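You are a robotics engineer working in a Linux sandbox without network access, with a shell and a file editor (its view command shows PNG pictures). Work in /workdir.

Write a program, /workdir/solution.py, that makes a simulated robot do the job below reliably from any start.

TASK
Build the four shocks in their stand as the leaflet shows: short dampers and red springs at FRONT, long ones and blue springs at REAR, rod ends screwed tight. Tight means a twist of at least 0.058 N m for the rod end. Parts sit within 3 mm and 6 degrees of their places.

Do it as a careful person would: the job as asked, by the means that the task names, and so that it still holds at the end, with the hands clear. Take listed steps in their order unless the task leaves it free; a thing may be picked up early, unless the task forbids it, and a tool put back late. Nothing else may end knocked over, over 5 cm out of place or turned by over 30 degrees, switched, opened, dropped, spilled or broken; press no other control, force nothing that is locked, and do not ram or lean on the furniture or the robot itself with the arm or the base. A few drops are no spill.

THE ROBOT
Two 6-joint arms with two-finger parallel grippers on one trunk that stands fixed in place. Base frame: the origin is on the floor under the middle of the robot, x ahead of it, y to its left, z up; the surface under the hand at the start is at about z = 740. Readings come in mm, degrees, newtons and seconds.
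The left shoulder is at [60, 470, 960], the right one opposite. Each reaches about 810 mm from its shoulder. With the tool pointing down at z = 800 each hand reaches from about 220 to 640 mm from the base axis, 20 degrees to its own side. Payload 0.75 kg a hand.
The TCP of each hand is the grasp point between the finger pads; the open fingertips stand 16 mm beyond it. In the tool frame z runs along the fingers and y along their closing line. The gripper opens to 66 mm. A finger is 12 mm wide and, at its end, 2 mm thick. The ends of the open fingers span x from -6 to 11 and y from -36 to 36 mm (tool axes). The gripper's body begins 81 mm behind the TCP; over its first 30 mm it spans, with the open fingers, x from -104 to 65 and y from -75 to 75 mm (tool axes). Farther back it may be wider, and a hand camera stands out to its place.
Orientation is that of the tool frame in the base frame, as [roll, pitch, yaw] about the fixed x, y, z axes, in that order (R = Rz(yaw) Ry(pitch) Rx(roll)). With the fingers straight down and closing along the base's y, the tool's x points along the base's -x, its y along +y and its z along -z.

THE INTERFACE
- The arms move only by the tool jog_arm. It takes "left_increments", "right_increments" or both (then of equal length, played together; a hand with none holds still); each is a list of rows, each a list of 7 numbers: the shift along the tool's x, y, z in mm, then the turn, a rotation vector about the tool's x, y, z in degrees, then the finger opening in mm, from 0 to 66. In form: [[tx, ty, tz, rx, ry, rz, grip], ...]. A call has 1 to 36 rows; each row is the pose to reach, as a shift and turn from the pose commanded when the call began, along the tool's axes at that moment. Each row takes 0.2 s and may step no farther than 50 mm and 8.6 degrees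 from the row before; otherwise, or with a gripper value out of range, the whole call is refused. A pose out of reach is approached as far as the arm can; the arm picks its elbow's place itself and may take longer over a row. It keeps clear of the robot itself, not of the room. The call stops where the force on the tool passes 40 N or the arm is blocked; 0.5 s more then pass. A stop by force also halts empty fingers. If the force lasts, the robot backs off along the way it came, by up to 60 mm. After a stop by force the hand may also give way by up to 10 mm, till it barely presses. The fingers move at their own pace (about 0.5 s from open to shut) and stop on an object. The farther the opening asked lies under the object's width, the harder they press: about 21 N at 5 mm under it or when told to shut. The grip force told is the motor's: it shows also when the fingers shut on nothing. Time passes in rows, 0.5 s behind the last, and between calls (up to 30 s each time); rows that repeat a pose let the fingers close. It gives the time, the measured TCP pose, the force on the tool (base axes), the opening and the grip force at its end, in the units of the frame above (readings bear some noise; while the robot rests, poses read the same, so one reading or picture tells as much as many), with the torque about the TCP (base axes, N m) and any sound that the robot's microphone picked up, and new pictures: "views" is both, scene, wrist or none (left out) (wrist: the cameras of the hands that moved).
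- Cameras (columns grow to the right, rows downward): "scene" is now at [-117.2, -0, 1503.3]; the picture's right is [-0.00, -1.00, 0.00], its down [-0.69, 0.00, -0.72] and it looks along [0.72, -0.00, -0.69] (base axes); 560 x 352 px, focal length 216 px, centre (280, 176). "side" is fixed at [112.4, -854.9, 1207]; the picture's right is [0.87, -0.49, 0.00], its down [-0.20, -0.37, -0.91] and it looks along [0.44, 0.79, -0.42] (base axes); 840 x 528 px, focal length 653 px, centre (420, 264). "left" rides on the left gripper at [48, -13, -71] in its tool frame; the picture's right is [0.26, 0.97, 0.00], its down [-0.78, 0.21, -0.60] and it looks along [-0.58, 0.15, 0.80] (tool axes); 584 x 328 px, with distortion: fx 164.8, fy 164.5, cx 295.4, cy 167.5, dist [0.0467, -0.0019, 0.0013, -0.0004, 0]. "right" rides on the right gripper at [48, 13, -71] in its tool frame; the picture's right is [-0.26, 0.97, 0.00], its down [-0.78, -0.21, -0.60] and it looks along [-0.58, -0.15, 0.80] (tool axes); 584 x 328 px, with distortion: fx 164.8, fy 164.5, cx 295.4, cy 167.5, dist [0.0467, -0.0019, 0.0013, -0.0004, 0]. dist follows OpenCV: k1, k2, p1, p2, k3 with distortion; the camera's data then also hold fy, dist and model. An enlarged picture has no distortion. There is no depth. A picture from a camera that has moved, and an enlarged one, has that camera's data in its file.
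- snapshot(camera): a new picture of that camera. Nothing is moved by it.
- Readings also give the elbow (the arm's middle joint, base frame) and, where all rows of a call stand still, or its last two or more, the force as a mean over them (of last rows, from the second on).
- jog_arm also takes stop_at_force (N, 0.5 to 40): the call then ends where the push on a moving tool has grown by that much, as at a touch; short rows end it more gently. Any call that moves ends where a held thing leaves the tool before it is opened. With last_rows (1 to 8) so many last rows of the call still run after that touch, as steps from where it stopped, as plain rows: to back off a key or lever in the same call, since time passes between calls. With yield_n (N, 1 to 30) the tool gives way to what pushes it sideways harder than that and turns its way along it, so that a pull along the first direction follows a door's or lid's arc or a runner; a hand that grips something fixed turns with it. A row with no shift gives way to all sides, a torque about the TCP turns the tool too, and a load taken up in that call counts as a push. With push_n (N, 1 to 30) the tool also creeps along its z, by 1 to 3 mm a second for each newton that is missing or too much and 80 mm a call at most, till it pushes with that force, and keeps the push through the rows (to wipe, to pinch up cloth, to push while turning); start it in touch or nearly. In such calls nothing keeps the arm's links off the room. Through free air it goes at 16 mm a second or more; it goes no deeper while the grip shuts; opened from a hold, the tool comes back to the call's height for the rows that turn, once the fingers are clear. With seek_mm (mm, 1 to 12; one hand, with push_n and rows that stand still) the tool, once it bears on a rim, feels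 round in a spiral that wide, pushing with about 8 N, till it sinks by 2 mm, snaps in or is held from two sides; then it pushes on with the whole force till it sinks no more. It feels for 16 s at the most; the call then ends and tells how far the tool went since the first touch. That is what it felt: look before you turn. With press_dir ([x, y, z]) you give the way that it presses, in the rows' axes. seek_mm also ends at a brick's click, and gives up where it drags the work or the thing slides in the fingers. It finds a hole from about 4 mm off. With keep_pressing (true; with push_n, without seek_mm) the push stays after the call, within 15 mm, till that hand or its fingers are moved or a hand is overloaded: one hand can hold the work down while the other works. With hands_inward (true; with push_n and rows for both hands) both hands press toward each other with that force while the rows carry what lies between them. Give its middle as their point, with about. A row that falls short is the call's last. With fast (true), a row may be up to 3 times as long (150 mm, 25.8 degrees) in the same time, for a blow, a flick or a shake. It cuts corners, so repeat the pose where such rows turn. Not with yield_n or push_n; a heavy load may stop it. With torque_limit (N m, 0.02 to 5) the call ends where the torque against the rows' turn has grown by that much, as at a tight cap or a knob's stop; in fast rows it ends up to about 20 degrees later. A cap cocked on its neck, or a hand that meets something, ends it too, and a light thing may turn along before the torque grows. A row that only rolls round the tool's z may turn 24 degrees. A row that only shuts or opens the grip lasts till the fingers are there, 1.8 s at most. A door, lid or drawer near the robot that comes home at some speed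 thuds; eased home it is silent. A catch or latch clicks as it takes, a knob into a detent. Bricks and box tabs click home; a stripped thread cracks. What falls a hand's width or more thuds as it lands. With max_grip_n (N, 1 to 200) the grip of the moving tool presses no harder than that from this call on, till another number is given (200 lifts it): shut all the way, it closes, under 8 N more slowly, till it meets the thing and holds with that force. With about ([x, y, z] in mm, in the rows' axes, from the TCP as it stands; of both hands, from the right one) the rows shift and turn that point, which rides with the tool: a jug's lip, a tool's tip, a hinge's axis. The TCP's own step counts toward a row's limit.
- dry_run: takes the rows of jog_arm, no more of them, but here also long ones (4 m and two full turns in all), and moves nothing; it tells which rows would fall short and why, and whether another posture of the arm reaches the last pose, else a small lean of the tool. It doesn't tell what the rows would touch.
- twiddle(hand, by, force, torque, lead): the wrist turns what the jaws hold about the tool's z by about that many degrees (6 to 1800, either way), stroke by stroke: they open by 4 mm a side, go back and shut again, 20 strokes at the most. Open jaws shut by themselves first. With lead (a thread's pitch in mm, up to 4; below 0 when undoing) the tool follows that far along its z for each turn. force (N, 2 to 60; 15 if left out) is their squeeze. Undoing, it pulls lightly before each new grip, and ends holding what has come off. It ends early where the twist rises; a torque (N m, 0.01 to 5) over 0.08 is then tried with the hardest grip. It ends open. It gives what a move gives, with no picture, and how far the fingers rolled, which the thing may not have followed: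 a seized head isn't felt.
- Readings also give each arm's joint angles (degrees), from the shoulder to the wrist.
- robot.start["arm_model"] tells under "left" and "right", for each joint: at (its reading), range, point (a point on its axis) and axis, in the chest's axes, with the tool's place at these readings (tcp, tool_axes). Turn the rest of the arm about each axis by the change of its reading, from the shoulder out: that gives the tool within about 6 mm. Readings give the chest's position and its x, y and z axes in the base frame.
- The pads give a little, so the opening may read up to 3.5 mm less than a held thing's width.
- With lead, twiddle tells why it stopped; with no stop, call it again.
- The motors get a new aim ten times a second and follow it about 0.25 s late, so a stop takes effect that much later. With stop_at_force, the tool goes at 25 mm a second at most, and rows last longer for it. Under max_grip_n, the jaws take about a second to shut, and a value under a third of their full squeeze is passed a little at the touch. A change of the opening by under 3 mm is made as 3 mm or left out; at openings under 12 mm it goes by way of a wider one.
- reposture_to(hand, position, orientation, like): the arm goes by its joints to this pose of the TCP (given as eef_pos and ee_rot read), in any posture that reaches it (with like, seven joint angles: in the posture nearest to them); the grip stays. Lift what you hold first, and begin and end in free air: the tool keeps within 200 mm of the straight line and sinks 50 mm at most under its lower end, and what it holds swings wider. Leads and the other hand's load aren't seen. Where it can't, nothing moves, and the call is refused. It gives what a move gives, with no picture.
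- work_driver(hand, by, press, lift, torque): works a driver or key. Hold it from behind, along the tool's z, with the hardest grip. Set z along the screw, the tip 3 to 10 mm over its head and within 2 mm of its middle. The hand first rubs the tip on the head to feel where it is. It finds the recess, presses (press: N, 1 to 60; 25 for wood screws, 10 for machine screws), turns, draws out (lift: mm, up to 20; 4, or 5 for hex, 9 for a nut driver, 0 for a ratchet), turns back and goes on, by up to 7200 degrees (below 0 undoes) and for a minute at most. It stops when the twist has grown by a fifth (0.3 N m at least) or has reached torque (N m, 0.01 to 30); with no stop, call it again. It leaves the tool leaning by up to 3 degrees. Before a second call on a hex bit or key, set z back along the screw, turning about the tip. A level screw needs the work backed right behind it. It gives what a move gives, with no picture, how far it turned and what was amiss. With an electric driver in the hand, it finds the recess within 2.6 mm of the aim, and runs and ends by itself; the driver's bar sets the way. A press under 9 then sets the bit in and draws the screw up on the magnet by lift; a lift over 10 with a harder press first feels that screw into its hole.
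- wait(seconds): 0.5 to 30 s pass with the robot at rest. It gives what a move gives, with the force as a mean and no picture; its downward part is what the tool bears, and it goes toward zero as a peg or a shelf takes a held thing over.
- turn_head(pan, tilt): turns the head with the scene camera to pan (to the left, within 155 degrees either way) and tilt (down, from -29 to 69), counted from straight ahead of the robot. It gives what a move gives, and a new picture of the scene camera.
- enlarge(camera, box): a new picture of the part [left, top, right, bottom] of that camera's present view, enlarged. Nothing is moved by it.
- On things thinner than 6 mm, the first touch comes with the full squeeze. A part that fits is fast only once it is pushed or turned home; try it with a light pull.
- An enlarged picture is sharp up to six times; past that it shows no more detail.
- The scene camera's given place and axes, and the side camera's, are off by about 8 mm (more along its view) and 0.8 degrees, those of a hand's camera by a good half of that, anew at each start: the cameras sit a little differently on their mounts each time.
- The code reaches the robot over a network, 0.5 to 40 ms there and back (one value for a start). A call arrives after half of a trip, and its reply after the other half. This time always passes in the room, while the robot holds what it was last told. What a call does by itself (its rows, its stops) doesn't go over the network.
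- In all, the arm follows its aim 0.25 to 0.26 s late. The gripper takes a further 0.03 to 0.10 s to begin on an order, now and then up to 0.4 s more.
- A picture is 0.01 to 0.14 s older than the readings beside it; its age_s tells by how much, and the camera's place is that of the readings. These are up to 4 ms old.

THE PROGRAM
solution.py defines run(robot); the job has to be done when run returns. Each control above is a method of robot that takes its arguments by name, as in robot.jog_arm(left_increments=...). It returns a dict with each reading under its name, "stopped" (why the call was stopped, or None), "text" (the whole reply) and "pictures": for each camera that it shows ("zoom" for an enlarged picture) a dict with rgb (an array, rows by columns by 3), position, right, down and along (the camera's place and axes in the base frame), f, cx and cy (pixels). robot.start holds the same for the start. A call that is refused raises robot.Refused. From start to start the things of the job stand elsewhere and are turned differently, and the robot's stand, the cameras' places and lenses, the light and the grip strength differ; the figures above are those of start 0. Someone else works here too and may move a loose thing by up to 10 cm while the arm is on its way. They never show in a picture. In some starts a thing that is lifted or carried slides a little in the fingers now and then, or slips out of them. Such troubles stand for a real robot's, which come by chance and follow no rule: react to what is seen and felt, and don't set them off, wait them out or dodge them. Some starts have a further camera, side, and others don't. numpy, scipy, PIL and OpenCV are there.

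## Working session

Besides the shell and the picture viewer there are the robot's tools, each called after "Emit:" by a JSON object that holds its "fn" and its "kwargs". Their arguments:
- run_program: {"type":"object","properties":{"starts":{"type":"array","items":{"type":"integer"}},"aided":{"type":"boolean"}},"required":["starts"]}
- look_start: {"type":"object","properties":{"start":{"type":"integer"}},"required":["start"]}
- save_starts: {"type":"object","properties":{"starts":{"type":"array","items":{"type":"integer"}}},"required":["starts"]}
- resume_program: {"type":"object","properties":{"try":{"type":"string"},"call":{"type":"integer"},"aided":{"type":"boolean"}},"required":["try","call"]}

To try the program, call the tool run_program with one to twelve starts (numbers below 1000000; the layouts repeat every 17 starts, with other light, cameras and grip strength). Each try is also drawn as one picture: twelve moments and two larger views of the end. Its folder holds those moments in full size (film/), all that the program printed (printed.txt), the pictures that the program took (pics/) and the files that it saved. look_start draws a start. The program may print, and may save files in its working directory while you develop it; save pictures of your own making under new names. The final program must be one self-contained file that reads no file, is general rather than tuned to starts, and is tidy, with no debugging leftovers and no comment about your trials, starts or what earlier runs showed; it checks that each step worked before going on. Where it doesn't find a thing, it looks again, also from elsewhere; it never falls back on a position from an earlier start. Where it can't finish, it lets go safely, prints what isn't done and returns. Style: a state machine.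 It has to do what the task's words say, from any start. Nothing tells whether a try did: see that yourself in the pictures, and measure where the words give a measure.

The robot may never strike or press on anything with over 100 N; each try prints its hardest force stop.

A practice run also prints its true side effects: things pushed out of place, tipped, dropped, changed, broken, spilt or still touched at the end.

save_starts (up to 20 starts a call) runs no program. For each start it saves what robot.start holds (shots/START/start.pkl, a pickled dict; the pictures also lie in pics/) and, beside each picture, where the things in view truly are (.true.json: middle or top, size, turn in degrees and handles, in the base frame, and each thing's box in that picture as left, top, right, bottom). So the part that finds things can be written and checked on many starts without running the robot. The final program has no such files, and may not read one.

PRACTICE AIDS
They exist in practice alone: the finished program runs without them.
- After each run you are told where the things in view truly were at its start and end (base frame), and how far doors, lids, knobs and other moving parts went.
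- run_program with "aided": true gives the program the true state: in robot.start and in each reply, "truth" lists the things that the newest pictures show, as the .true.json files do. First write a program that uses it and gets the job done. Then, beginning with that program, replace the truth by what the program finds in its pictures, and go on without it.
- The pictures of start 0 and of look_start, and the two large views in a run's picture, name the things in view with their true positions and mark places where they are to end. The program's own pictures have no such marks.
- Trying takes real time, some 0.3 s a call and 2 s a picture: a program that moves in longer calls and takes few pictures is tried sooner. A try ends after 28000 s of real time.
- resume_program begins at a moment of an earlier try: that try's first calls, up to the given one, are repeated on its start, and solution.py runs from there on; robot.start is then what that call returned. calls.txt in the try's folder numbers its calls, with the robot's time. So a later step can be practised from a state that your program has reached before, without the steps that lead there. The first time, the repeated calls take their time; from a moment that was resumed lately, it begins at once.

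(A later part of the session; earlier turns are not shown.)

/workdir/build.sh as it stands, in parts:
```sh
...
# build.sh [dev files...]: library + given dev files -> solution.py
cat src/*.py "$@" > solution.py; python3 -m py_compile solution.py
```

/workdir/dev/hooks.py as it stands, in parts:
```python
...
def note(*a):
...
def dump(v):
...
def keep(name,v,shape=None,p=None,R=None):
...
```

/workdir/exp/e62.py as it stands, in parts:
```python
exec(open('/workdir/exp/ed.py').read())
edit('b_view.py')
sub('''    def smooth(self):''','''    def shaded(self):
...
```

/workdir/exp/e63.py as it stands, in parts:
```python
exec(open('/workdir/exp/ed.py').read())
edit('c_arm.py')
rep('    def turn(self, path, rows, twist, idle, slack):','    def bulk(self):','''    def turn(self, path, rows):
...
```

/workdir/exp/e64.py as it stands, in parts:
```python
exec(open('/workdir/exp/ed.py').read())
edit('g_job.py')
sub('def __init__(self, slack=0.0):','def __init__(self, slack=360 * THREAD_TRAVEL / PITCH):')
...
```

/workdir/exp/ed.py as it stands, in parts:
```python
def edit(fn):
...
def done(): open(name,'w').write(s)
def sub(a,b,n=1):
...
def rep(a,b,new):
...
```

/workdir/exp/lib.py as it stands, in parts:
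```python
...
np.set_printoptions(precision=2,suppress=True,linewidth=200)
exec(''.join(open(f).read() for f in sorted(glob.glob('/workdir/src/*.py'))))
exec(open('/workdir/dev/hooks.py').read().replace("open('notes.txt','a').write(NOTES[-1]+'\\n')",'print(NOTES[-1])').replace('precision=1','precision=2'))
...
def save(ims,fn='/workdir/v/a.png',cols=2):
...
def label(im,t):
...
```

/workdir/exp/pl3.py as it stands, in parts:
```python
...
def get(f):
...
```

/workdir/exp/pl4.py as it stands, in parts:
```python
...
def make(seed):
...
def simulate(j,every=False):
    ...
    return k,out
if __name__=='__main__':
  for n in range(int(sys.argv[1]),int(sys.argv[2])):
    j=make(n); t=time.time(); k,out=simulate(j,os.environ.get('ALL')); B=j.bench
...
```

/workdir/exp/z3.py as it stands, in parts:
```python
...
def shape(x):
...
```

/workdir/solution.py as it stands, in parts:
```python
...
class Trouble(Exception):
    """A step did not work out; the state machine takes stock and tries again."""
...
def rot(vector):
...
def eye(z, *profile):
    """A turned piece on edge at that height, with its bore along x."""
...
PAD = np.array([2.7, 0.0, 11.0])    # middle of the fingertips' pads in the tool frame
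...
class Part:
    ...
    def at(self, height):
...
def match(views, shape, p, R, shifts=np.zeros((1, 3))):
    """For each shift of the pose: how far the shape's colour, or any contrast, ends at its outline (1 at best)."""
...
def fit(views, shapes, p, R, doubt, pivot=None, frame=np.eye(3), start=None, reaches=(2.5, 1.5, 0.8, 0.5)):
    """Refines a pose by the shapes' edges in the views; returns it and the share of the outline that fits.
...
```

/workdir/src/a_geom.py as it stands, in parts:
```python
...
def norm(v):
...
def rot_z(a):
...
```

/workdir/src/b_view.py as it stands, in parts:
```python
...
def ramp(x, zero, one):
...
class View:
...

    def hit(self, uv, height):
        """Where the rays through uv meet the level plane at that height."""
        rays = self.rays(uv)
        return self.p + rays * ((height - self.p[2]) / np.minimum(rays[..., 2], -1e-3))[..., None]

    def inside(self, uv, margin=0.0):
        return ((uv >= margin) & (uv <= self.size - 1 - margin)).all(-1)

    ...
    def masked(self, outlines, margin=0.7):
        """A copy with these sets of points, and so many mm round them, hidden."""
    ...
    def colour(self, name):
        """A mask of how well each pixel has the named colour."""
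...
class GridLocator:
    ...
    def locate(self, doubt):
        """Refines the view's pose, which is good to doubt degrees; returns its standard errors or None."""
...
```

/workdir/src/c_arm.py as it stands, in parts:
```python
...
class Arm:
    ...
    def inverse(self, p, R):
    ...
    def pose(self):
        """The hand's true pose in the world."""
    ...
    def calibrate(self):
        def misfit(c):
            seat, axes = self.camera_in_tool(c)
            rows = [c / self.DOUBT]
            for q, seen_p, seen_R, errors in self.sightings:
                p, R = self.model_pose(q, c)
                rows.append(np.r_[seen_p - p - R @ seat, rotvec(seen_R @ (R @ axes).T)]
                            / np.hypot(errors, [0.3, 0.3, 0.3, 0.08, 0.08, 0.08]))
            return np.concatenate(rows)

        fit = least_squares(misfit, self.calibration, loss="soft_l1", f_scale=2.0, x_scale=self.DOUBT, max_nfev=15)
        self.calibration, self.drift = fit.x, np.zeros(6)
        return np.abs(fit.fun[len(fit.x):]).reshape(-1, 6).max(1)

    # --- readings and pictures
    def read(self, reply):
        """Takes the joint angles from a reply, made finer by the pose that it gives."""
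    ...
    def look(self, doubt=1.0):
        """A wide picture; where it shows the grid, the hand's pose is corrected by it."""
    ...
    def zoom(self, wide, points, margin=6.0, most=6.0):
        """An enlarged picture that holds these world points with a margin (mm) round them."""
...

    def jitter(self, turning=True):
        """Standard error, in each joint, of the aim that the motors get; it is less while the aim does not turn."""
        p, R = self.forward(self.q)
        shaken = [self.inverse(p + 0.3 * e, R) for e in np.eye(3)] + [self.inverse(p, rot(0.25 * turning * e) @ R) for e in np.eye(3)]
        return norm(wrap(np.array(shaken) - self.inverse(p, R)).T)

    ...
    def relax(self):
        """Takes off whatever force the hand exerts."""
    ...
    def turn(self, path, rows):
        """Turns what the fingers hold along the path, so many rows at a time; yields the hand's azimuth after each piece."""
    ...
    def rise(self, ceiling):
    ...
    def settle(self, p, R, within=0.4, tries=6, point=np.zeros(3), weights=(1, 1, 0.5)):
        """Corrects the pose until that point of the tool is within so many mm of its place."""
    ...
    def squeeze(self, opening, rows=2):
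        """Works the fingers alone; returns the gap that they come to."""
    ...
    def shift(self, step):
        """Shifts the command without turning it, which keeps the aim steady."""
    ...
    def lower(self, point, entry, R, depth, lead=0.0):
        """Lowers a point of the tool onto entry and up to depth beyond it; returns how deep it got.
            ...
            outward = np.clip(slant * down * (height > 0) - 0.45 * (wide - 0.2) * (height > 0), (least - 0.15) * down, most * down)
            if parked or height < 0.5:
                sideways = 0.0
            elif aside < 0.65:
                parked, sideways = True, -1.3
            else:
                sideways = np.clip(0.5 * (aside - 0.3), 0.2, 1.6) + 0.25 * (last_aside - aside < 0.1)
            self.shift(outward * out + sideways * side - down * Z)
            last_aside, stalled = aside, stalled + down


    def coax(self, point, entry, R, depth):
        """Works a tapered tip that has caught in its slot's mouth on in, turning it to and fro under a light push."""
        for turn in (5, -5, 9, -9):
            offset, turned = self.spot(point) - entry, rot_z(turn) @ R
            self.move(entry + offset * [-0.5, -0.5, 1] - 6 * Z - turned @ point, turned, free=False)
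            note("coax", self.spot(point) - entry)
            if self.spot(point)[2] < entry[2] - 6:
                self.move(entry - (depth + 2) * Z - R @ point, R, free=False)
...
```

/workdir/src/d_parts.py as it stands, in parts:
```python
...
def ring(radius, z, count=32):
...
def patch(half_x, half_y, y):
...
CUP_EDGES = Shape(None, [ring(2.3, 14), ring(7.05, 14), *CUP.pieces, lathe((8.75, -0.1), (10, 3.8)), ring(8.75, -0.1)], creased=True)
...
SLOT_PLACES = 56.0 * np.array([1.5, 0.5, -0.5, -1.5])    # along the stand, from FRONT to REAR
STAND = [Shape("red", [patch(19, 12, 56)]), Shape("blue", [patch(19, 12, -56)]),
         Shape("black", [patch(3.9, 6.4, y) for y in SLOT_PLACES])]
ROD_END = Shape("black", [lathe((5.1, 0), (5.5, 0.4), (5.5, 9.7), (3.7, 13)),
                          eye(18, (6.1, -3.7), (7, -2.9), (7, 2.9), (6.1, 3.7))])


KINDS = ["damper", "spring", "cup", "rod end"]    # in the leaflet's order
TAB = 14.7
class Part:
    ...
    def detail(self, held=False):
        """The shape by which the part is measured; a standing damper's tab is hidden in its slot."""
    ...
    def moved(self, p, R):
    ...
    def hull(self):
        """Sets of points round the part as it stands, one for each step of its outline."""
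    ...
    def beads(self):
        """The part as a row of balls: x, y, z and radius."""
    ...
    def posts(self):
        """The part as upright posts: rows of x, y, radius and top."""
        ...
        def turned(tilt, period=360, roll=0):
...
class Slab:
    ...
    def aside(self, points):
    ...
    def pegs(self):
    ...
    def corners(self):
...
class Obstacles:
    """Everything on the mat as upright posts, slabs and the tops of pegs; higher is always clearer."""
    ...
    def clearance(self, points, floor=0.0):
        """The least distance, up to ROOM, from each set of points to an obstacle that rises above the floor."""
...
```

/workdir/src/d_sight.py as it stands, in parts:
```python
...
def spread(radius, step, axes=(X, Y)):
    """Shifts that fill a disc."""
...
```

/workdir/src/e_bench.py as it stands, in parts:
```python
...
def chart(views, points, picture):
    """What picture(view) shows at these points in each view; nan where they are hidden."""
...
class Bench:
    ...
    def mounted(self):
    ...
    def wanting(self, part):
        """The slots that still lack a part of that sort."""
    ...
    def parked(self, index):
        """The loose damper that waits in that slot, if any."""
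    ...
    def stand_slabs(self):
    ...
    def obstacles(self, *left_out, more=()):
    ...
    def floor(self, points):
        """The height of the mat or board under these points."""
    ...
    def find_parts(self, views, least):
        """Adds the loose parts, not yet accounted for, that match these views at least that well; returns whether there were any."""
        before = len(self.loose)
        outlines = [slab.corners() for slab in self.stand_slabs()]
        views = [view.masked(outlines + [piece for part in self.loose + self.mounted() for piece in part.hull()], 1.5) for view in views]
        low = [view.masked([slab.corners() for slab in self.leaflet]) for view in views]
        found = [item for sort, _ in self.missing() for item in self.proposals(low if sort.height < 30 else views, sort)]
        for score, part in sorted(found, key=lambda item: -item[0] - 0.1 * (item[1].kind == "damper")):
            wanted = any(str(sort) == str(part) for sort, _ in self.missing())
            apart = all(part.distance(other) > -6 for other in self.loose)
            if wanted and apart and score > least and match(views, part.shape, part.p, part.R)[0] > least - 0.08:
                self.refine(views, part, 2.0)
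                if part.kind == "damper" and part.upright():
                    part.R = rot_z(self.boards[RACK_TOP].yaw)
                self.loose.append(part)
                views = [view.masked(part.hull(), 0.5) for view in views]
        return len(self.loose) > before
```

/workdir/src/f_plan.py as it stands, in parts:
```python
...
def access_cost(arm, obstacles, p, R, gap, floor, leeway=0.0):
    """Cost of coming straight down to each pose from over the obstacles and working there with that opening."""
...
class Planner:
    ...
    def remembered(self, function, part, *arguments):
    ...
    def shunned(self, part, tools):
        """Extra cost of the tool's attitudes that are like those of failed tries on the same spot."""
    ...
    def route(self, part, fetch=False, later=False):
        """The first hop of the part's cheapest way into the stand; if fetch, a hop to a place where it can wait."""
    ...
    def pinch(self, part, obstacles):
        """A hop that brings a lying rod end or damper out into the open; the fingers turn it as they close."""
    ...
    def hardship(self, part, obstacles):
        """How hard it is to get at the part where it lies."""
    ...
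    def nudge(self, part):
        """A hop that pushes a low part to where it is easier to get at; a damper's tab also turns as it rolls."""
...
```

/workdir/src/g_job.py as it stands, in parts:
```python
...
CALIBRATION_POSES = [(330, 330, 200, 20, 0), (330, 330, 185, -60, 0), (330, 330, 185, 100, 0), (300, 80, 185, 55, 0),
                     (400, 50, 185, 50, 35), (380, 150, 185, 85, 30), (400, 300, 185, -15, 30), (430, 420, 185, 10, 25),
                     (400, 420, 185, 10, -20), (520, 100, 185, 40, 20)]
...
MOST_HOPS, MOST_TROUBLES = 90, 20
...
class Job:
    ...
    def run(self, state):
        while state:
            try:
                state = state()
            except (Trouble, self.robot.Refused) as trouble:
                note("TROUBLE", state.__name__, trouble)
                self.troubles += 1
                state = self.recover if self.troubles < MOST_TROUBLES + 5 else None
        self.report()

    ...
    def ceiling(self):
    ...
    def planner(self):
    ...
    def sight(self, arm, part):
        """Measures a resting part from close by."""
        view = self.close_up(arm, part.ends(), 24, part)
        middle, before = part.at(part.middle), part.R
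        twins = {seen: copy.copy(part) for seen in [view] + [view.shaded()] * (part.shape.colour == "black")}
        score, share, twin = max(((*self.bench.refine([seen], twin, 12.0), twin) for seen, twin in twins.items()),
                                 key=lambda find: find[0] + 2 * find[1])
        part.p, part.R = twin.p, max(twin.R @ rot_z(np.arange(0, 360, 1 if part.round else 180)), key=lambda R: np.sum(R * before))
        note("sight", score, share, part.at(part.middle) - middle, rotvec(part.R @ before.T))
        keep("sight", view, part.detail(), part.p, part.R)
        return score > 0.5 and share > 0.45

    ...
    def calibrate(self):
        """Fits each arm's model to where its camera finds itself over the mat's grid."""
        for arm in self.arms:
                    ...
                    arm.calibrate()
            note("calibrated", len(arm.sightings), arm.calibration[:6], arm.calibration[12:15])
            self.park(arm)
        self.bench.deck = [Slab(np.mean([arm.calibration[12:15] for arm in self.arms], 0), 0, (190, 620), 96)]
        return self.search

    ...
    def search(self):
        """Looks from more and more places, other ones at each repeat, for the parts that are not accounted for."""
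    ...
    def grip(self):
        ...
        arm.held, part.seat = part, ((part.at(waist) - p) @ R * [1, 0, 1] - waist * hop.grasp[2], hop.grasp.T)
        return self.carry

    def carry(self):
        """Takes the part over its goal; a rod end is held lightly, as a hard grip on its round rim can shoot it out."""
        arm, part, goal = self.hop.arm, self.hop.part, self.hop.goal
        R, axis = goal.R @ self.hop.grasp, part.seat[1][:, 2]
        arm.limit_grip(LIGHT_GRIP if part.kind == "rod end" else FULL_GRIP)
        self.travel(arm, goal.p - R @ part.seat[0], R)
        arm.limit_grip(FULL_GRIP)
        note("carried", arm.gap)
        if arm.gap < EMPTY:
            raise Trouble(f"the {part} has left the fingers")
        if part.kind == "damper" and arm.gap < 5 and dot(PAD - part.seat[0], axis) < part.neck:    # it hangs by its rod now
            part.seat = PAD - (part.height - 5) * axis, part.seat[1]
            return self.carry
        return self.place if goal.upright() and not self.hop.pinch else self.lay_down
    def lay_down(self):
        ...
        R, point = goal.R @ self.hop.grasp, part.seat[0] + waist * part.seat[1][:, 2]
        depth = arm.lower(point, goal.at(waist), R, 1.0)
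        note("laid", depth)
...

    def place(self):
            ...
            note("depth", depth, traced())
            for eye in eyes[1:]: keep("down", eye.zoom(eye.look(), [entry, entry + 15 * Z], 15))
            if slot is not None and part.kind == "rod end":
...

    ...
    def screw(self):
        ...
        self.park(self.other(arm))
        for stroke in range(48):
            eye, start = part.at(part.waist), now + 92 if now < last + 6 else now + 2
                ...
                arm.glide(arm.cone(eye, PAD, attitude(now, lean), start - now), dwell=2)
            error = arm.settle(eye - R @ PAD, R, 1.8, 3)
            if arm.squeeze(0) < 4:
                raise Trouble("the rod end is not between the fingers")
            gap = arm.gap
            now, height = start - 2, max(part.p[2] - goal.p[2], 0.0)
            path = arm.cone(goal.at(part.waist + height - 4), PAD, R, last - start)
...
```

```bash
cd /workdir; cat > exp/pl5.py <<'EOF'
exec(open('/workdir/exp/pl4.py').read().split("if __name__=='__main__':\n  for n in range(int")[0])
def draw(j,t=''):
    B=j.bench; I=np.full((620,1000,3),255,np.uint8); f=lambda p:(int(500-p[1]),int(880-p[0]))
    for s in B.stand_slabs()+B.leaflet+list(B.boards.values()):
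        c=patch(*s.half,0)[[0,1,3,2]]@rot_z(s.yaw).T+s.middle; cv2.polylines(I,[np.array([f(p) for p in c])],True,(120,120,120))
        for q in s.pegs(): cv2.circle(I,f(q),2,(0,150,0),-1)
    for p in B.loose+B.mounted():
        for x,y,z,r in p.beads(): cv2.circle(I,f((x,y)),int(r),dict(damper=(0,0,0),spring=(255,0,0),cup=(0,180,180)).get(p.kind,(200,0,200)))
    return label(I[:,150:850],t)
if __name__=='__main__':
  ims=[]
  for n in map(int,sys.argv[1:]):
    j=make(n); ims.append(draw(j,str(n))); k,out=simulate(j,1); print(n,' | '.join(out)); ims.append(draw(j)); pickle.dump(0,open('/tmp/x','wb'))
    P=[p for p in j.bench.loose][0]; pl=j.planner(); print('floor',P.floor(),'route',pl.route(P).cost,'pinch',pl.pinch(P,j.bench.obstacles(P)).cost,'nudge',pl.nudge(P).cost,'hard',pl.hardship(P,j.bench.obstacles(P)))
    j0=make(n); P=min(j0.bench.loose,key=lambda q:norm(q.p-P.p)); pl=j0.planner(); print('at first: later',pl.route(P,later=True).cost,'fetch',pl.route(P,True).cost,'pinch',pl.pinch(P,j0.bench.obstacles(P)).cost,'nudge',pl.nudge(P).cost,j0.bench.stand_slabs()[0].aside(P.p))
  save(ims)
EOF
OMP_NUM_THREADS=1 python3 exp/pl5.py 4 40
```

```text
4 D(608,269) L 2/30>-8/30#2 c2 | D(623,174) L 2/50>-8/50#3 c5 | d(615,221) L -28/20>-38/20#1 c1 | d(601,316) L -6/20>-15/20#0 c2 | s(640,425) L -7/25>-22/25#1 c1 | S(558,430) L -23/25>-52/25#2 c1 | s(473,378) L -15/15>-38/15#0 c2 | S(395,317) L -172/40>-15/40#3 c3 | c(523,-118) R 30/25>38/25#3 c2 | c(525,146) L -105/25>-52/25#2 c3 | c(454,-272) R -98/45>15/45#1 c6 | c(535,-34) R 90/45>60/45#0 c9 | e(593,-291) R 4/25>90/25#3 c1 | e(598,-249) R -5/35>98/35#2 c3 | e_(611,-332) R 15/5>30/5(355,-210)_ c27 | e_(355,-210) R 30/-40>120/55(355,-70) c15 | e(355,-70) L -60/25>0/25#1 c1 | STUCK [('rod end', array([670., -46.,   6.]),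 np.False_)]
floor 0.0 route 1001.2999150244256 pinch 1000.0 nudge 1000.0 hard 145.83407579658953
at first: later 1000.8526073886911 fetch 1012.9775547847852 pinch 1000.0 nudge 1000.0 191.6756773035329
40 D(589,294) L -82/40>-82/40#2 c3 | D(589,198) L -7/60>-8/60#3 c10 | d(589,342) L -15/25>-15/25#1 c1 | d(589,246) L -22/20>-23/20#0 c2 | s(354,218) L 7/20>-38/20#0 c2 | S(504,294) L 15/30>-53/30#2 c2 | s(405,373) L 68/25>-15/25#1 c2 | S(457,256) L 90/50>-15/50#3 c5 | c(621,-317) R 15/25>45/25#3 c2 | c(432,-209) R -90/35>60/35#2 c4 | c(404,-249) R -90/55>15/55#1 c9 | c(459,-243) R 30/-15>60/-15(355,-70) c14 | c(355,-70) L -60/25>-15/25#0 c2 | e(653,-174) R -25/45>90/45#2 c13 | e_(563,-272) R -97/-40>120/55(355,-70) c16 | e(355,-70) L -60/25>8/25#1 c1 | e_(609,-214) R -121/-40>120/55(355,-70) c16 | e(355,-70) L -60/25>8/25#0 c1 | STUCK [('rod end', array([688., -90.,   6.]), np.False_)]
floor 0.06549879625879207 route 1001.7735497130051 pinch 1000.0 nudge 1000.0 hard 134.88684865551804
at first: later 1000.9874475052733 fetch 1013.0473238898417 pinch 1000.0 nudge 1000.0 160.08923988660842
```

View /workdir/v/a.png

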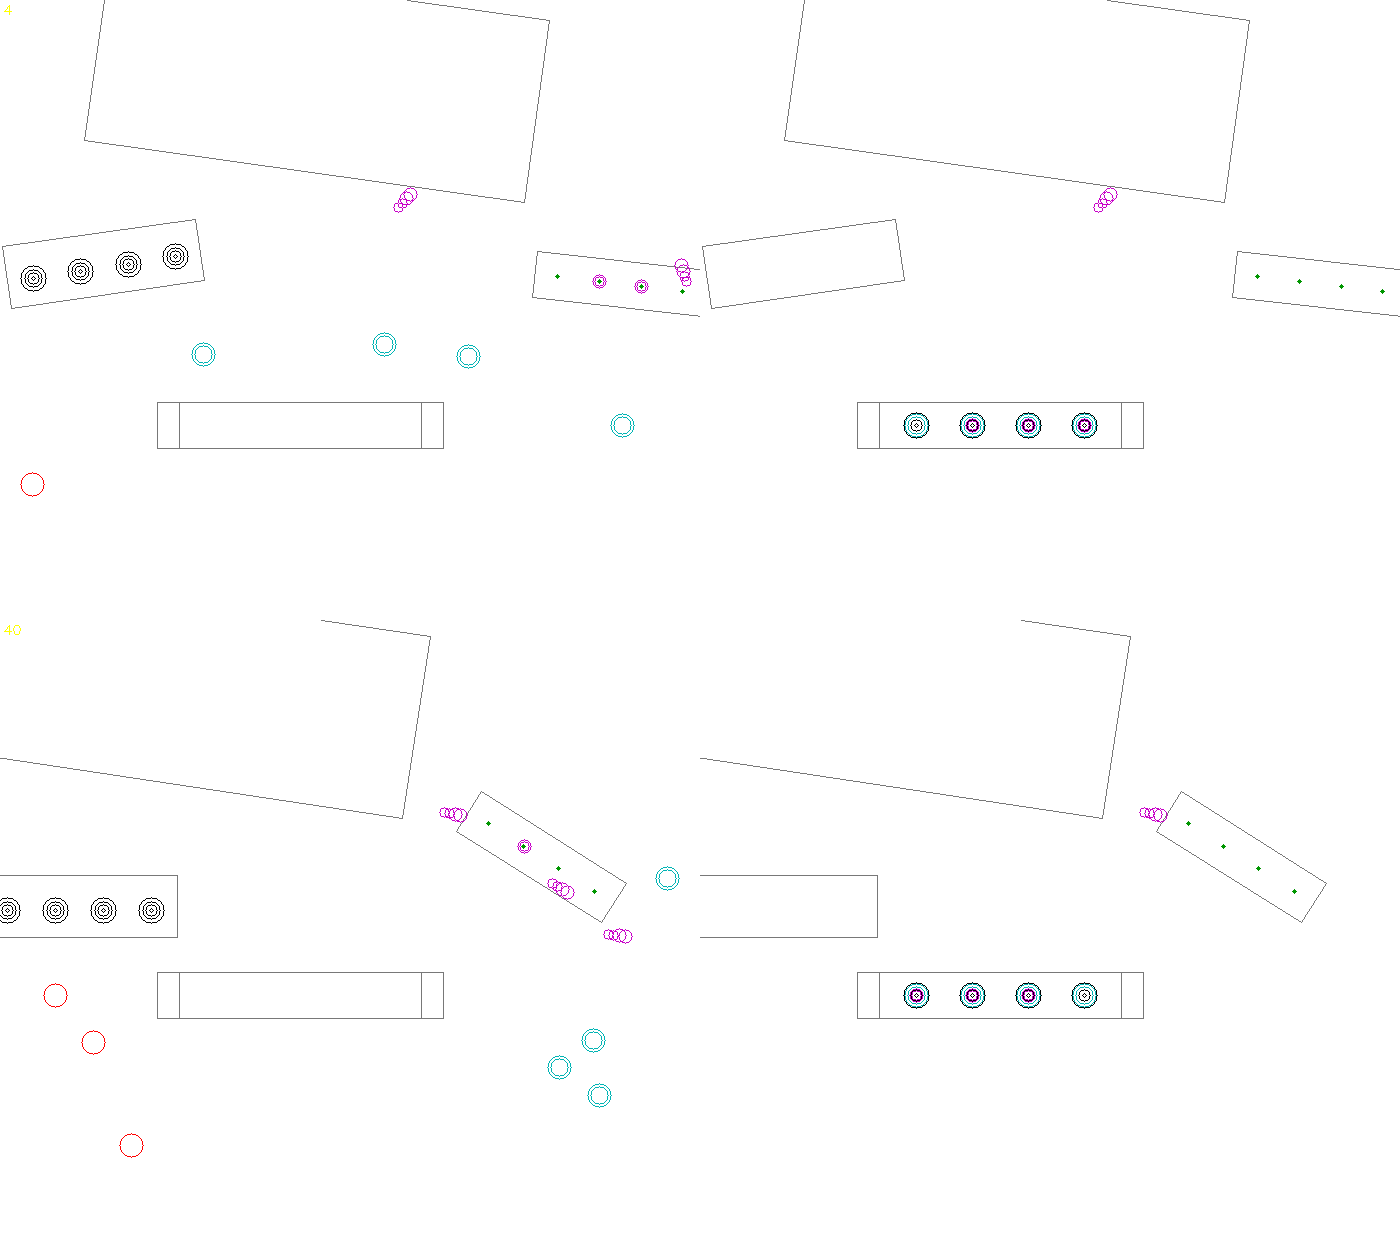

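```bash
cd /workdir; cat exp/ed.py; cat > exp/e70.py <<'EOF'
exec(open('/workdir/exp/ed.py').read())
edit('g_job.py')
sub('''            except (Trouble, self.robot.Refused) as trouble:
                note("TROUBLE", state.__name__, trouble)
                self.troubles += 1
                state = self.recover if self.troubles < MOST_TROUBLES + 5 else None
''','''            except (Trouble, self.robot.Refused, ValueError) as trouble:
                note("TROUBLE", state.__name__, trouble)
                print(f"Trouble in {state.__name__}: {trouble}.")
                self.troubles += 1
                state = self.recover if self.troubles < MOST_TROUBLES + 5 else self.give_up if state != self.give_up else None
''')
sub('''            note("calibrated", len(arm.sightings), arm.calibration[:6], arm.calibration[12:15])
''','''            note("calibrated", len(arm.sightings), arm.calibration[:6], arm.calibration[12:15])
            if len(arm.sightings) < len(CALIBRATION_POSES) / 2:
                raise Trouble(f"the mat's grid does not show to the {arm.side} camera")
''')
sub('''keep("down", eye.zoom(eye.look(), [entry''','''keep("down", eye.zoom(eye.look(1.01), [entry''')
sub('''                return self.carry
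        return self.survey

    def finish(self):
''','''                return self.carry
        return self.survey if self.bench.deck else self.calibrate

    def give_up(self):
        """Lets down what the hands still hold where it is, and lifts them clear."""
        for arm in self.arms:
            if arm.held:
                arm.touch_down()
                arm.held = None
                arm.squeeze(arm.gap + 12)
            arm.rise(self.ceiling())
        return None

    def finish(self):
''')
done()
edit('c_arm.py')
sub('''            last_aside, stalled = aside, stalled + down

''','''            last_aside, stalled = aside, stalled + down

    def touch_down(self):
        """Lowers the hand step by step till it comes no farther, and takes its weight off."""
        heights = []
        while len(heights) < 7 or heights[-7] - heights[-1] > 3:
            self.shift(-2.5 * Z)
            heights.append(self.pose()[0][2])
        self.relax()
''')
sub('''        self.calibration, self.drift = fit.x, np.zeros(6)
        return np.abs(fit.fun[len(fit.x):]).reshape(-1, 6).max(1)
''','''        self.calibration, self.drift = fit.x, np.zeros(6)
''')
done()
EOF
python3 exp/e70.py; grep -n "calibrate()" src/*.py dev/hooks.py
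cat > final.py <<'EOF'
"""Builds the tidy solution.py from src/ by leaving out the development hooks."""
import ast, glob, re, builtins
text = ''.join(open(f).read().strip('\n') + '\n\n\n' for f in sorted(glob.glob('/workdir/src/*.py'))).rstrip('\n') + '\n'
hook = re.compile(r'^\s*(for [^:]*(\[1:\])?: )?(note|keep|trace|twisted|stroked|near|shot|checkpoint)\(')
text = ''.join(line for line in text.splitlines(True) if not hook.match(line))
for a, b in [('            error = arm.settle(eye - R @ PAD, R, 1.8, 3)', '            arm.settle(eye - R @ PAD, R, 1.8, 3)'),
             ('            gap = arm.gap\n            now, height', '            now, height'),
             ('for stroke in range(48)', 'for _ in range(48)'),
             ('middle, before = part.at(part.middle), part.R', 'before = part.R'),
             ('depth = arm.lower(point, goal.at(waist), R, 1.0)', 'arm.lower(point, goal.at(waist), R, 1.0)')]:
    assert text.count(a) == 1, a
    text = text.replace(a, b)
text = open('/workdir/dev/head.txt').read() + text
tree = ast.parse(text)
for f in ast.walk(tree):
    if isinstance(f, ast.FunctionDef):
        names = [n for n in ast.walk(f) if isinstance(n, ast.Name)]
        unused = {n.id for n in names if isinstance(n.ctx, ast.Store)} | {a.arg for a in f.args.args}
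        unused -= {n.id for n in names if isinstance(n.ctx, ast.Load)} | {'_', 'self'}
        if unused: print('unused in', f.name, unused)
names = [n for n in ast.walk(tree) if isinstance(n, ast.Name)]
defined = {n.id for n in names if isinstance(n.ctx, ast.Store)} | set(dir(builtins))
for n in ast.walk(tree):
    if isinstance(n, (ast.FunctionDef, ast.ClassDef, ast.ExceptHandler)): defined.add(n.name)
    if isinstance(n, ast.arg): defined.add(n.arg)
    if isinstance(n, ast.alias): defined.add(n.asname or n.name)
print('undefined', {n.id for n in names} - defined)
used = {n.id for n in names if isinstance(n.ctx, ast.Load)} | {n.attr for n in ast.walk(tree) if isinstance(n, ast.Attribute) and isinstance(n.ctx, ast.Load)}
print('never used', sorted(n for n in (defined - set(dir(builtins)) | {n.attr for n in ast.walk(tree) if isinstance(n, ast.Attribute)}) if n and n not in used))
print('lines', text.count('\n'), 'longest', max(map(len, text.split('\n'))), 'over 130:', sum(len(l) > 130 for l in text.split('\n')), 'over 120:', sum(len(l) > 120 for l in text.split('\n')))
open('/workdir/solution.py', 'w').write(text)
EOF
cat > dev/head.txt <<'EOF'
"""Builds the four shocks in their stand: dampers, springs, cups and rod ends, in the leaflet's order.

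The hand cameras find themselves over the mat's grid, which calibrates the soft arms, and find the parts by fitting
their outlines. A planner picks the hand and grasp for each part; the state machine in Job carries that out, checks
each step by picture, finger gap, depth or twist, and takes stock anew after any trouble.
"""
EOF
python3 final.py
```

```text
def edit(fn):
    global s,name
    name='/workdir/src/'+fn; s=open(name).read()
def done(): open(name,'w').write(s)
def sub(a,b,n=1):
    global s
    assert a in s,a; s=s.replace(a,b) if n==0 else s.replace(a,b,n)
def rep(a,b,new):
    global s
    i=s.index(a); j=s.index(b,i) if b else len(s); s=s[:i]+new+s[j:]
src/g_job.py:195:                    arm.calibrate()
unused in gauge {'score'}
undefined set()
never used ['_', '__init__', '__str__', 'hit']
lines 2317 longest 155 over 130: 26 over 120: 72
```

```bash
cd /workdir; awk 'length>130 {print FILENAME":"FNR": "$0}' src/*.py | grep -v "note(\|keep("; grep -n "\.hit(" exp/lib.py | head -3
```

```text
src/c_arm.py:235:         shaken = [self.inverse(p + 0.3 * e, R) for e in np.eye(3)] + [self.inverse(p, rot(0.25 * turning * e) @ R) for e in np.eye(3)]
src/c_arm.py:326:         """Postures that turn the tool from R round the upright through the point, with the pad on it, as far as the arm reaches."""
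src/c_arm.py:452:             outward = np.clip(slant * down * (height > 0) - 0.45 * (wide - 0.2) * (height > 0), (least - 0.15) * down, most * down)
src/d_parts.py:81: CUP_EDGES = Shape(None, [ring(2.3, 14), ring(7.05, 14), *CUP.pieces, lathe((8.75, -0.1), (10, 3.8)), ring(8.75, -0.1)], creased=True)
src/d_parts.py:169:                 "cup": [(self.middle, upright), (12.6, turned(45)), (12.5, turned(90)), (8.5, turned(130)), (5.0, rot_y(180)[None])],
src/d_sight.py:97:     strength = (slope * usable)[:, side:-side] * colour[:, :-2 * side] * (1 - (0.4 if shape.creased else 0.9) * colour[:, 2 * side:])
src/e_bench.py:38:         ground = np.maximum(chart([view], points, lambda view: view.colour("mat")), chart([view], points, lambda view: view.colour("wood")))
src/e_bench.py:90:         return Obstacles([post for part in parts for post in part.posts()], self.stand_slabs() + boards + self.leaflet + self.deck, pegs)
src/e_bench.py:172:                     score, p, R = search(views, sort.shape if small else sort.moved(p, R).detail(), poses, spread(2.6 if small or not order else 7.5, 1.2))
src/e_bench.py:199:         """Adds the loose parts, not yet accounted for, that match these views at least that well; returns whether there were any."""
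src/e_bench.py:202:         views = [view.masked(outlines + [piece for part in self.loose + self.mounted() for piece in part.hull()], 1.5) for view in views]
src/f_plan.py:8: # Pinches: the height on the part's axis, how much wider the fingers open, how far their closing line may run along it, extra cost.
src/f_plan.py:193:         options = [self.remembered(self.slot_options, part, index) for index in bench.wanting(part) if bench.parked(index) in (None, part)]
src/f_plan.py:255:             if (np.minimum(obstacles.clearance(track, floor), pegs) < np.minimum(beads[:, 3], obstacles.ROOM) - 1.5 - self.leeway).any():
src/f_plan.py:274:             cost = access_cost(arm, obstacles, (goal.p - R @ part.seat[0])[None], R[None], part.opening, 0)[0] + self.shunned(goal, R)
src/f_plan.py:285:             cost = access_cost(arm, obstacles, p, tools, part.opening + 8, 0) + unrest / 2 + norm(spot - [355, -arm.mirror * 100, 0]) / 40
src/g_job.py:117:             cost[k] += NEVER * (room < 70 or obstacles.clearance(hand) < 10) + 20 * ramp(room, 110, 70) + 30 * ramp(obstacles.clearance(ray), 8, 0)
src/g_job.py:142:         part.p, part.R = twin.p, max(twin.R @ rot_z(np.arange(0, 360, 1 if part.round else 180)), key=lambda R: np.sum(R * before))
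src/g_job.py:155:         points += [guide_p + 4 * Z] if guide == [CUP_EDGES] else [guide_p + np.sign(SLOT_PLACES[slot]) * 50 * guide_R[:, 1]] if guide else []
src/g_job.py:163:             seen, _, share = fit([view.masked(part.hull(), 2)], guide, guide_p, guide_R, [2, 2, 0.3, 0.01, 0.01, 0.01], frame=frame)
src/g_job.py:170:         turns = [rot(R @ [sideways, pivoted, 0]) for pivoted in range(-24, 25, 6) for sideways in ([-12, 0, 12] if part.kind == "rod end" else [0])]
src/g_job.py:173:         found_p, found_R, score, share = locate(views, shape, poses, spread(8, 1.0, (R[:, 0], R[:, 2])), [3, 3, 3, 5, 5, 0.1 if part.round else 8],
src/g_job.py:305:         gaps = [part.gaps] if part.kind != "rod end" else [(5.5, 14.6), (21, 25.5)] if hop.pinch else [(5.5, 10.5) if by_faces else (11, 14.6)]
src/g_job.py:405:         p, R, score, share = locate(views, part.detail(), [(part.p, part.R)], shifts, [2, 2, 3, 3, 3, 20 * (part.kind == "rod end") + 0.1], part.middle)
src/g_job.py:486:             poses = [(foot + tilt @ (goal.p - foot), tilt @ spin) for tilt in rot(spread(12.1 * (reach > 2), 4.0)) for spin in spins]
src/g_job.py:499:         cup_p, cup_R, score, _ = locate(views, CUP_EDGES, [(p - cup.height * R[:, 2], R)], spread(7, 1.0), [2, 2, 1, 3, 3, 0.1], cup.middle)
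```

```bash
cd /workdir; cat > exp/e71.py <<'EOF'
exec(open('/workdir/exp/ed.py').read())
edit('b_view.py')
rep('    def hit(self','    def inside(self','')
done()
edit('c_arm.py')
sub('''        shaken = [self.inverse(p + 0.3 * e, R) for e in np.eye(3)] + [self.inverse(p, rot(0.25 * turning * e) @ R) for e in np.eye(3)]
''','''        shaken = [self.inverse(p + 0.3 * e, R) for e in np.eye(3)] + [self.inverse(p, rot(0.25 * e) @ R) for e in np.eye(3)]
''')
sub('''    def jitter(self, turning=True):
        """Standard error, in each joint, of the aim that the motors get; it is less while the aim does not turn."""''','''    def jitter(self):
        """Standard error, in each joint, of the aim that the motors get."""''')
assert s.count('jitter(')==2
sub('''"""Postures that turn the tool from R round the upright through the point, with the pad on it, as far as the arm reaches."""''','''"""Postures, as far as the arm reaches, that turn the tool from R round the upright with the pad on the point."""''')
sub('''np.clip(slant * down * (height > 0) - 0.45 * (wide - 0.2) * (height > 0), (least''','''np.clip((slant * down - 0.45 * (wide - 0.2)) * (height > 0), (least''')
done()
edit('d_parts.py')
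sub('''ring(8.75, -0.1)], creased=True)''','''ring(8.75, -0.1)],
                  creased=True)''')
sub('''(8.5, turned(130)), (5.0,''','''(8.5, turned(130)),
                        (5.0,''')
sub('''(6.1, 3.7))])


KINDS''','''(6.1, 3.7))])
KINDS''')
done()
edit('d_sight.py')
sub('''    strength = (slope * usable)[:, side:-side] * colour[:, :-2 * side] * (1 - (0.4 if shape.creased else 0.9) * colour[:, 2 * side:])
''','''    inner, outer = colour[:, :-2 * side], colour[:, 2 * side:]
    strength = (slope * usable)[:, side:-side] * inner * (1 - (0.4 if shape.creased else 0.9) * outer)
''')
done()
edit('e_bench.py')
sub('''np.maximum(chart([view], points, lambda view: view.colour("mat")), chart([view], points, lambda view: view.colour("wood")))''',
    '''np.max([chart([view], points, lambda view: view.colour(name)) for name in ("mat", "wood")], 0)''')
sub('''        return Obstacles([post for part in parts for post in part.posts()], self.stand_slabs() + boards + self.leaflet + self.deck, pegs)
''','''        slabs = self.stand_slabs() + boards + self.leaflet + self.deck
        return Obstacles([post for part in parts for post in part.posts()], slabs, pegs)
''')
sub('''                    score, p, R = search(views, sort.shape if small else sort.moved(p, R).detail(), poses, spread(2.6 if small or not order else 7.5, 1.2))
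''','''                    shape = sort.shape if small else sort.moved(p, R).detail()
                    score, p, R = search(views, shape, poses, spread(2.6 if small or not order else 7.5, 1.2))
''')
sub('''"""Adds the loose parts, not yet accounted for, that match these views at least that well; returns whether there were any."""''','''"""Adds the missing parts that match these views at least that well; returns whether there were any."""''')
sub('''        outlines = [slab.corners() for slab in self.stand_slabs()]
        views = [view.masked(outlines + [piece for part in self.loose + self.mounted() for piece in part.hull()], 1.5) for view in views]
''','''        outlines = [slab.corners() for slab in self.stand_slabs()]
        outlines += [piece for part in self.loose + self.mounted() for piece in part.hull()]
        views = [view.masked(outlines, 1.5) for view in views]
''')
done()
edit('f_plan.py')
sub('''# Pinches: the height on the part's axis, how much wider the fingers open, how far their closing line may run along it, extra cost.''','''# Pinches: the height on the part's axis, the extra opening, how far the closing line may run along the axis, the extra cost.''')
sub('''        options = [self.remembered(self.slot_options, part, index) for index in bench.wanting(part) if bench.parked(index) in (None, part)]
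''','''        slots = [index for index in bench.wanting(part) if bench.parked(index) in (None, part)]
        options = [self.remembered(self.slot_options, part, index) for index in slots]
''')
sub('''            if (np.minimum(obstacles.clearance(track, floor), pegs) < np.minimum(beads[:, 3], obstacles.ROOM) - 1.5 - self.leeway).any():
''','''            room = np.minimum(obstacles.clearance(track, floor), pegs)
            if (room < np.minimum(beads[:, 3], obstacles.ROOM) - 1.5 - self.leeway).any():
''')
sub('''            cost = access_cost(arm, obstacles, (goal.p - R @ part.seat[0])[None], R[None], part.opening, 0)[0] + self.shunned(goal, R)
''','''            p = goal.p - R @ part.seat[0]
            cost = access_cost(arm, obstacles, p[None], R[None], part.opening, 0)[0] + self.shunned(goal, R)
''')
sub('''part.opening + 8, 0) + unrest / 2 + norm(spot - [355, -arm.mirror * 100, 0]) / 40
''','''part.opening + 8, 0)
            cost += unrest / 2 + norm(spot - [355, -arm.mirror * 100, 0]) / 40
''')
done()
edit('g_job.py')
sub('''obstacles.clearance(hand) < 10) + 20 * ramp(room, 110, 70) + 30''','''obstacles.clearance(hand) < 10)
            cost[k] += 20 * ramp(room, 110, 70) + 30''')
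sub('''        part.p, part.R = twin.p, max(twin.R @ rot_z(np.arange(0, 360, 1 if part.round else 180)), key=lambda R: np.sum(R * before))
''','''        same_looks = twin.R @ rot_z(np.arange(0, 360, 1 if part.round else 180))
        part.p, part.R = twin.p, max(same_looks, key=lambda R: np.sum(R * before))
''')
sub('''        points += [guide_p + 4 * Z] if guide == [CUP_EDGES] else [guide_p + np.sign(SLOT_PLACES[slot]) * 50 * guide_R[:, 1]] if guide else []
''','''        if guide:
            points.append(guide_p + (np.sign(SLOT_PLACES[slot]) * 50 * guide_R[:, 1] if guide == STAND else 4 * Z))
''')
sub('''            seen, _, share = fit([view.masked(part.hull(), 2)], guide, guide_p, guide_R, [2, 2, 0.3, 0.01, 0.01, 0.01], frame=frame)
''','''            doubt = [2, 2, 0.3, 0.01, 0.01, 0.01]
            seen, _, share = fit([view.masked(part.hull(), 2)], guide, guide_p, guide_R, doubt, frame=frame)
''')
sub('''        turns = [rot(R @ [sideways, pivoted, 0]) for pivoted in range(-24, 25, 6) for sideways in ([-12, 0, 12] if part.kind == "rod end" else [0])]
''','''        cants = [-12, 0, 12] if part.kind == "rod end" else [0]
        turns = [rot(R @ [cant, pivoted, 0]) for pivoted in range(-24, 25, 6) for cant in cants]
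''')
sub('''        found_p, found_R, score, share = locate(views, shape, poses, spread(8, 1.0, (R[:, 0], R[:, 2])), [3, 3, 3, 5, 5, 0.1 if part.round else 8],
                                                part.waist, [-20, -7, 7, 20] if part.kind == "damper" else [0])
        note("gauge", score, share,''','''        shifts, doubt = spread(8, 1.0, (R[:, 0], R[:, 2])), [3, 3, 3, 5, 5, 0.1 if part.round else 8]
        yaws = [-20, -7, 7, 20] if part.kind == "damper" else [0]
        found_p, found_R, _, share = locate(views, shape, poses, shifts, doubt, part.waist, yaws)
        note("gauge", _, share,''')
sub('''        gaps = [part.gaps] if part.kind != "rod end" else [(5.5, 14.6), (21, 25.5)] if hop.pinch else [(5.5, 10.5) if by_faces else (11, 14.6)]
''','''        gaps = [part.gaps]
        if part.kind == "rod end":
            gaps = [(5.5, 14.6), (21, 25.5)] if hop.pinch else [(5.5, 10.5) if by_faces else (11, 14.6)]
''')
sub('''        p, R, score, share = locate(views, part.detail(), [(part.p, part.R)], shifts, [2, 2, 3, 3, 3, 20 * (part.kind == "rod end") + 0.1], part.middle)
''','''        doubt = [2, 2, 3, 3, 3, 20 if part.kind == "rod end" else 0.1]
        p, R, score, share = locate(views, part.detail(), [(part.p, part.R)], shifts, doubt, part.middle)
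''')
sub('''            poses = [(foot + tilt @ (goal.p - foot), tilt @ spin) for tilt in rot(spread(12.1 * (reach > 2), 4.0)) for spin in spins]
''','''            tilts = rot(spread(12.1 * (reach > 2), 4.0))
            poses = [(foot + tilt @ (goal.p - foot), tilt @ spin) for tilt in tilts for spin in spins]
''')
sub('''        cup_p, cup_R, score, _ = locate(views, CUP_EDGES, [(p - cup.height * R[:, 2], R)], spread(7, 1.0), [2, 2, 1, 3, 3, 0.1], cup.middle)
''','''        poses = [(p - cup.height * R[:, 2], R)]
        cup_p, cup_R, score, _ = locate(views, CUP_EDGES, poses, spread(7, 1.0), [2, 2, 1, 3, 3, 0.1], cup.middle)
''')
done()
EOF
python3 exp/e71.py && python3 final.py && sed -i 's/^cat src\/\*.py/for f in src\/*.py; do cat $f; echo; done | cat -/' build.sh && cat build.sh && ./build.sh dev/hooks.py dev/opt.py && tail -3 solution.py | cut -c1-80; (OMP_NUM_THREADS=1 nohup nice -n 19 python3 exp/pl4.py 100 160 > /tmp/p1.txt 2>&1 &)
```

```text
undefined set()
never used ['_', '__init__', '__str__']
lines 2331 longest 130 over 130: 0 over 120: 49
#!/bin/bash
# build.sh [dev files...]: library + given dev files -> solution.py
for f in src/*.py; do cat $f; echo; done | cat - "$@" > solution.py; python3 -m py_compile solution.py
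        pickle.dump((PICS,DEV.get('tw',[])),open('log.pkl','wb'))
        print('hops',DEV['job'].hops,'calls',robot.n,'%.0f s cpu %.0f mem %d'%(t
UNTIL=999
```

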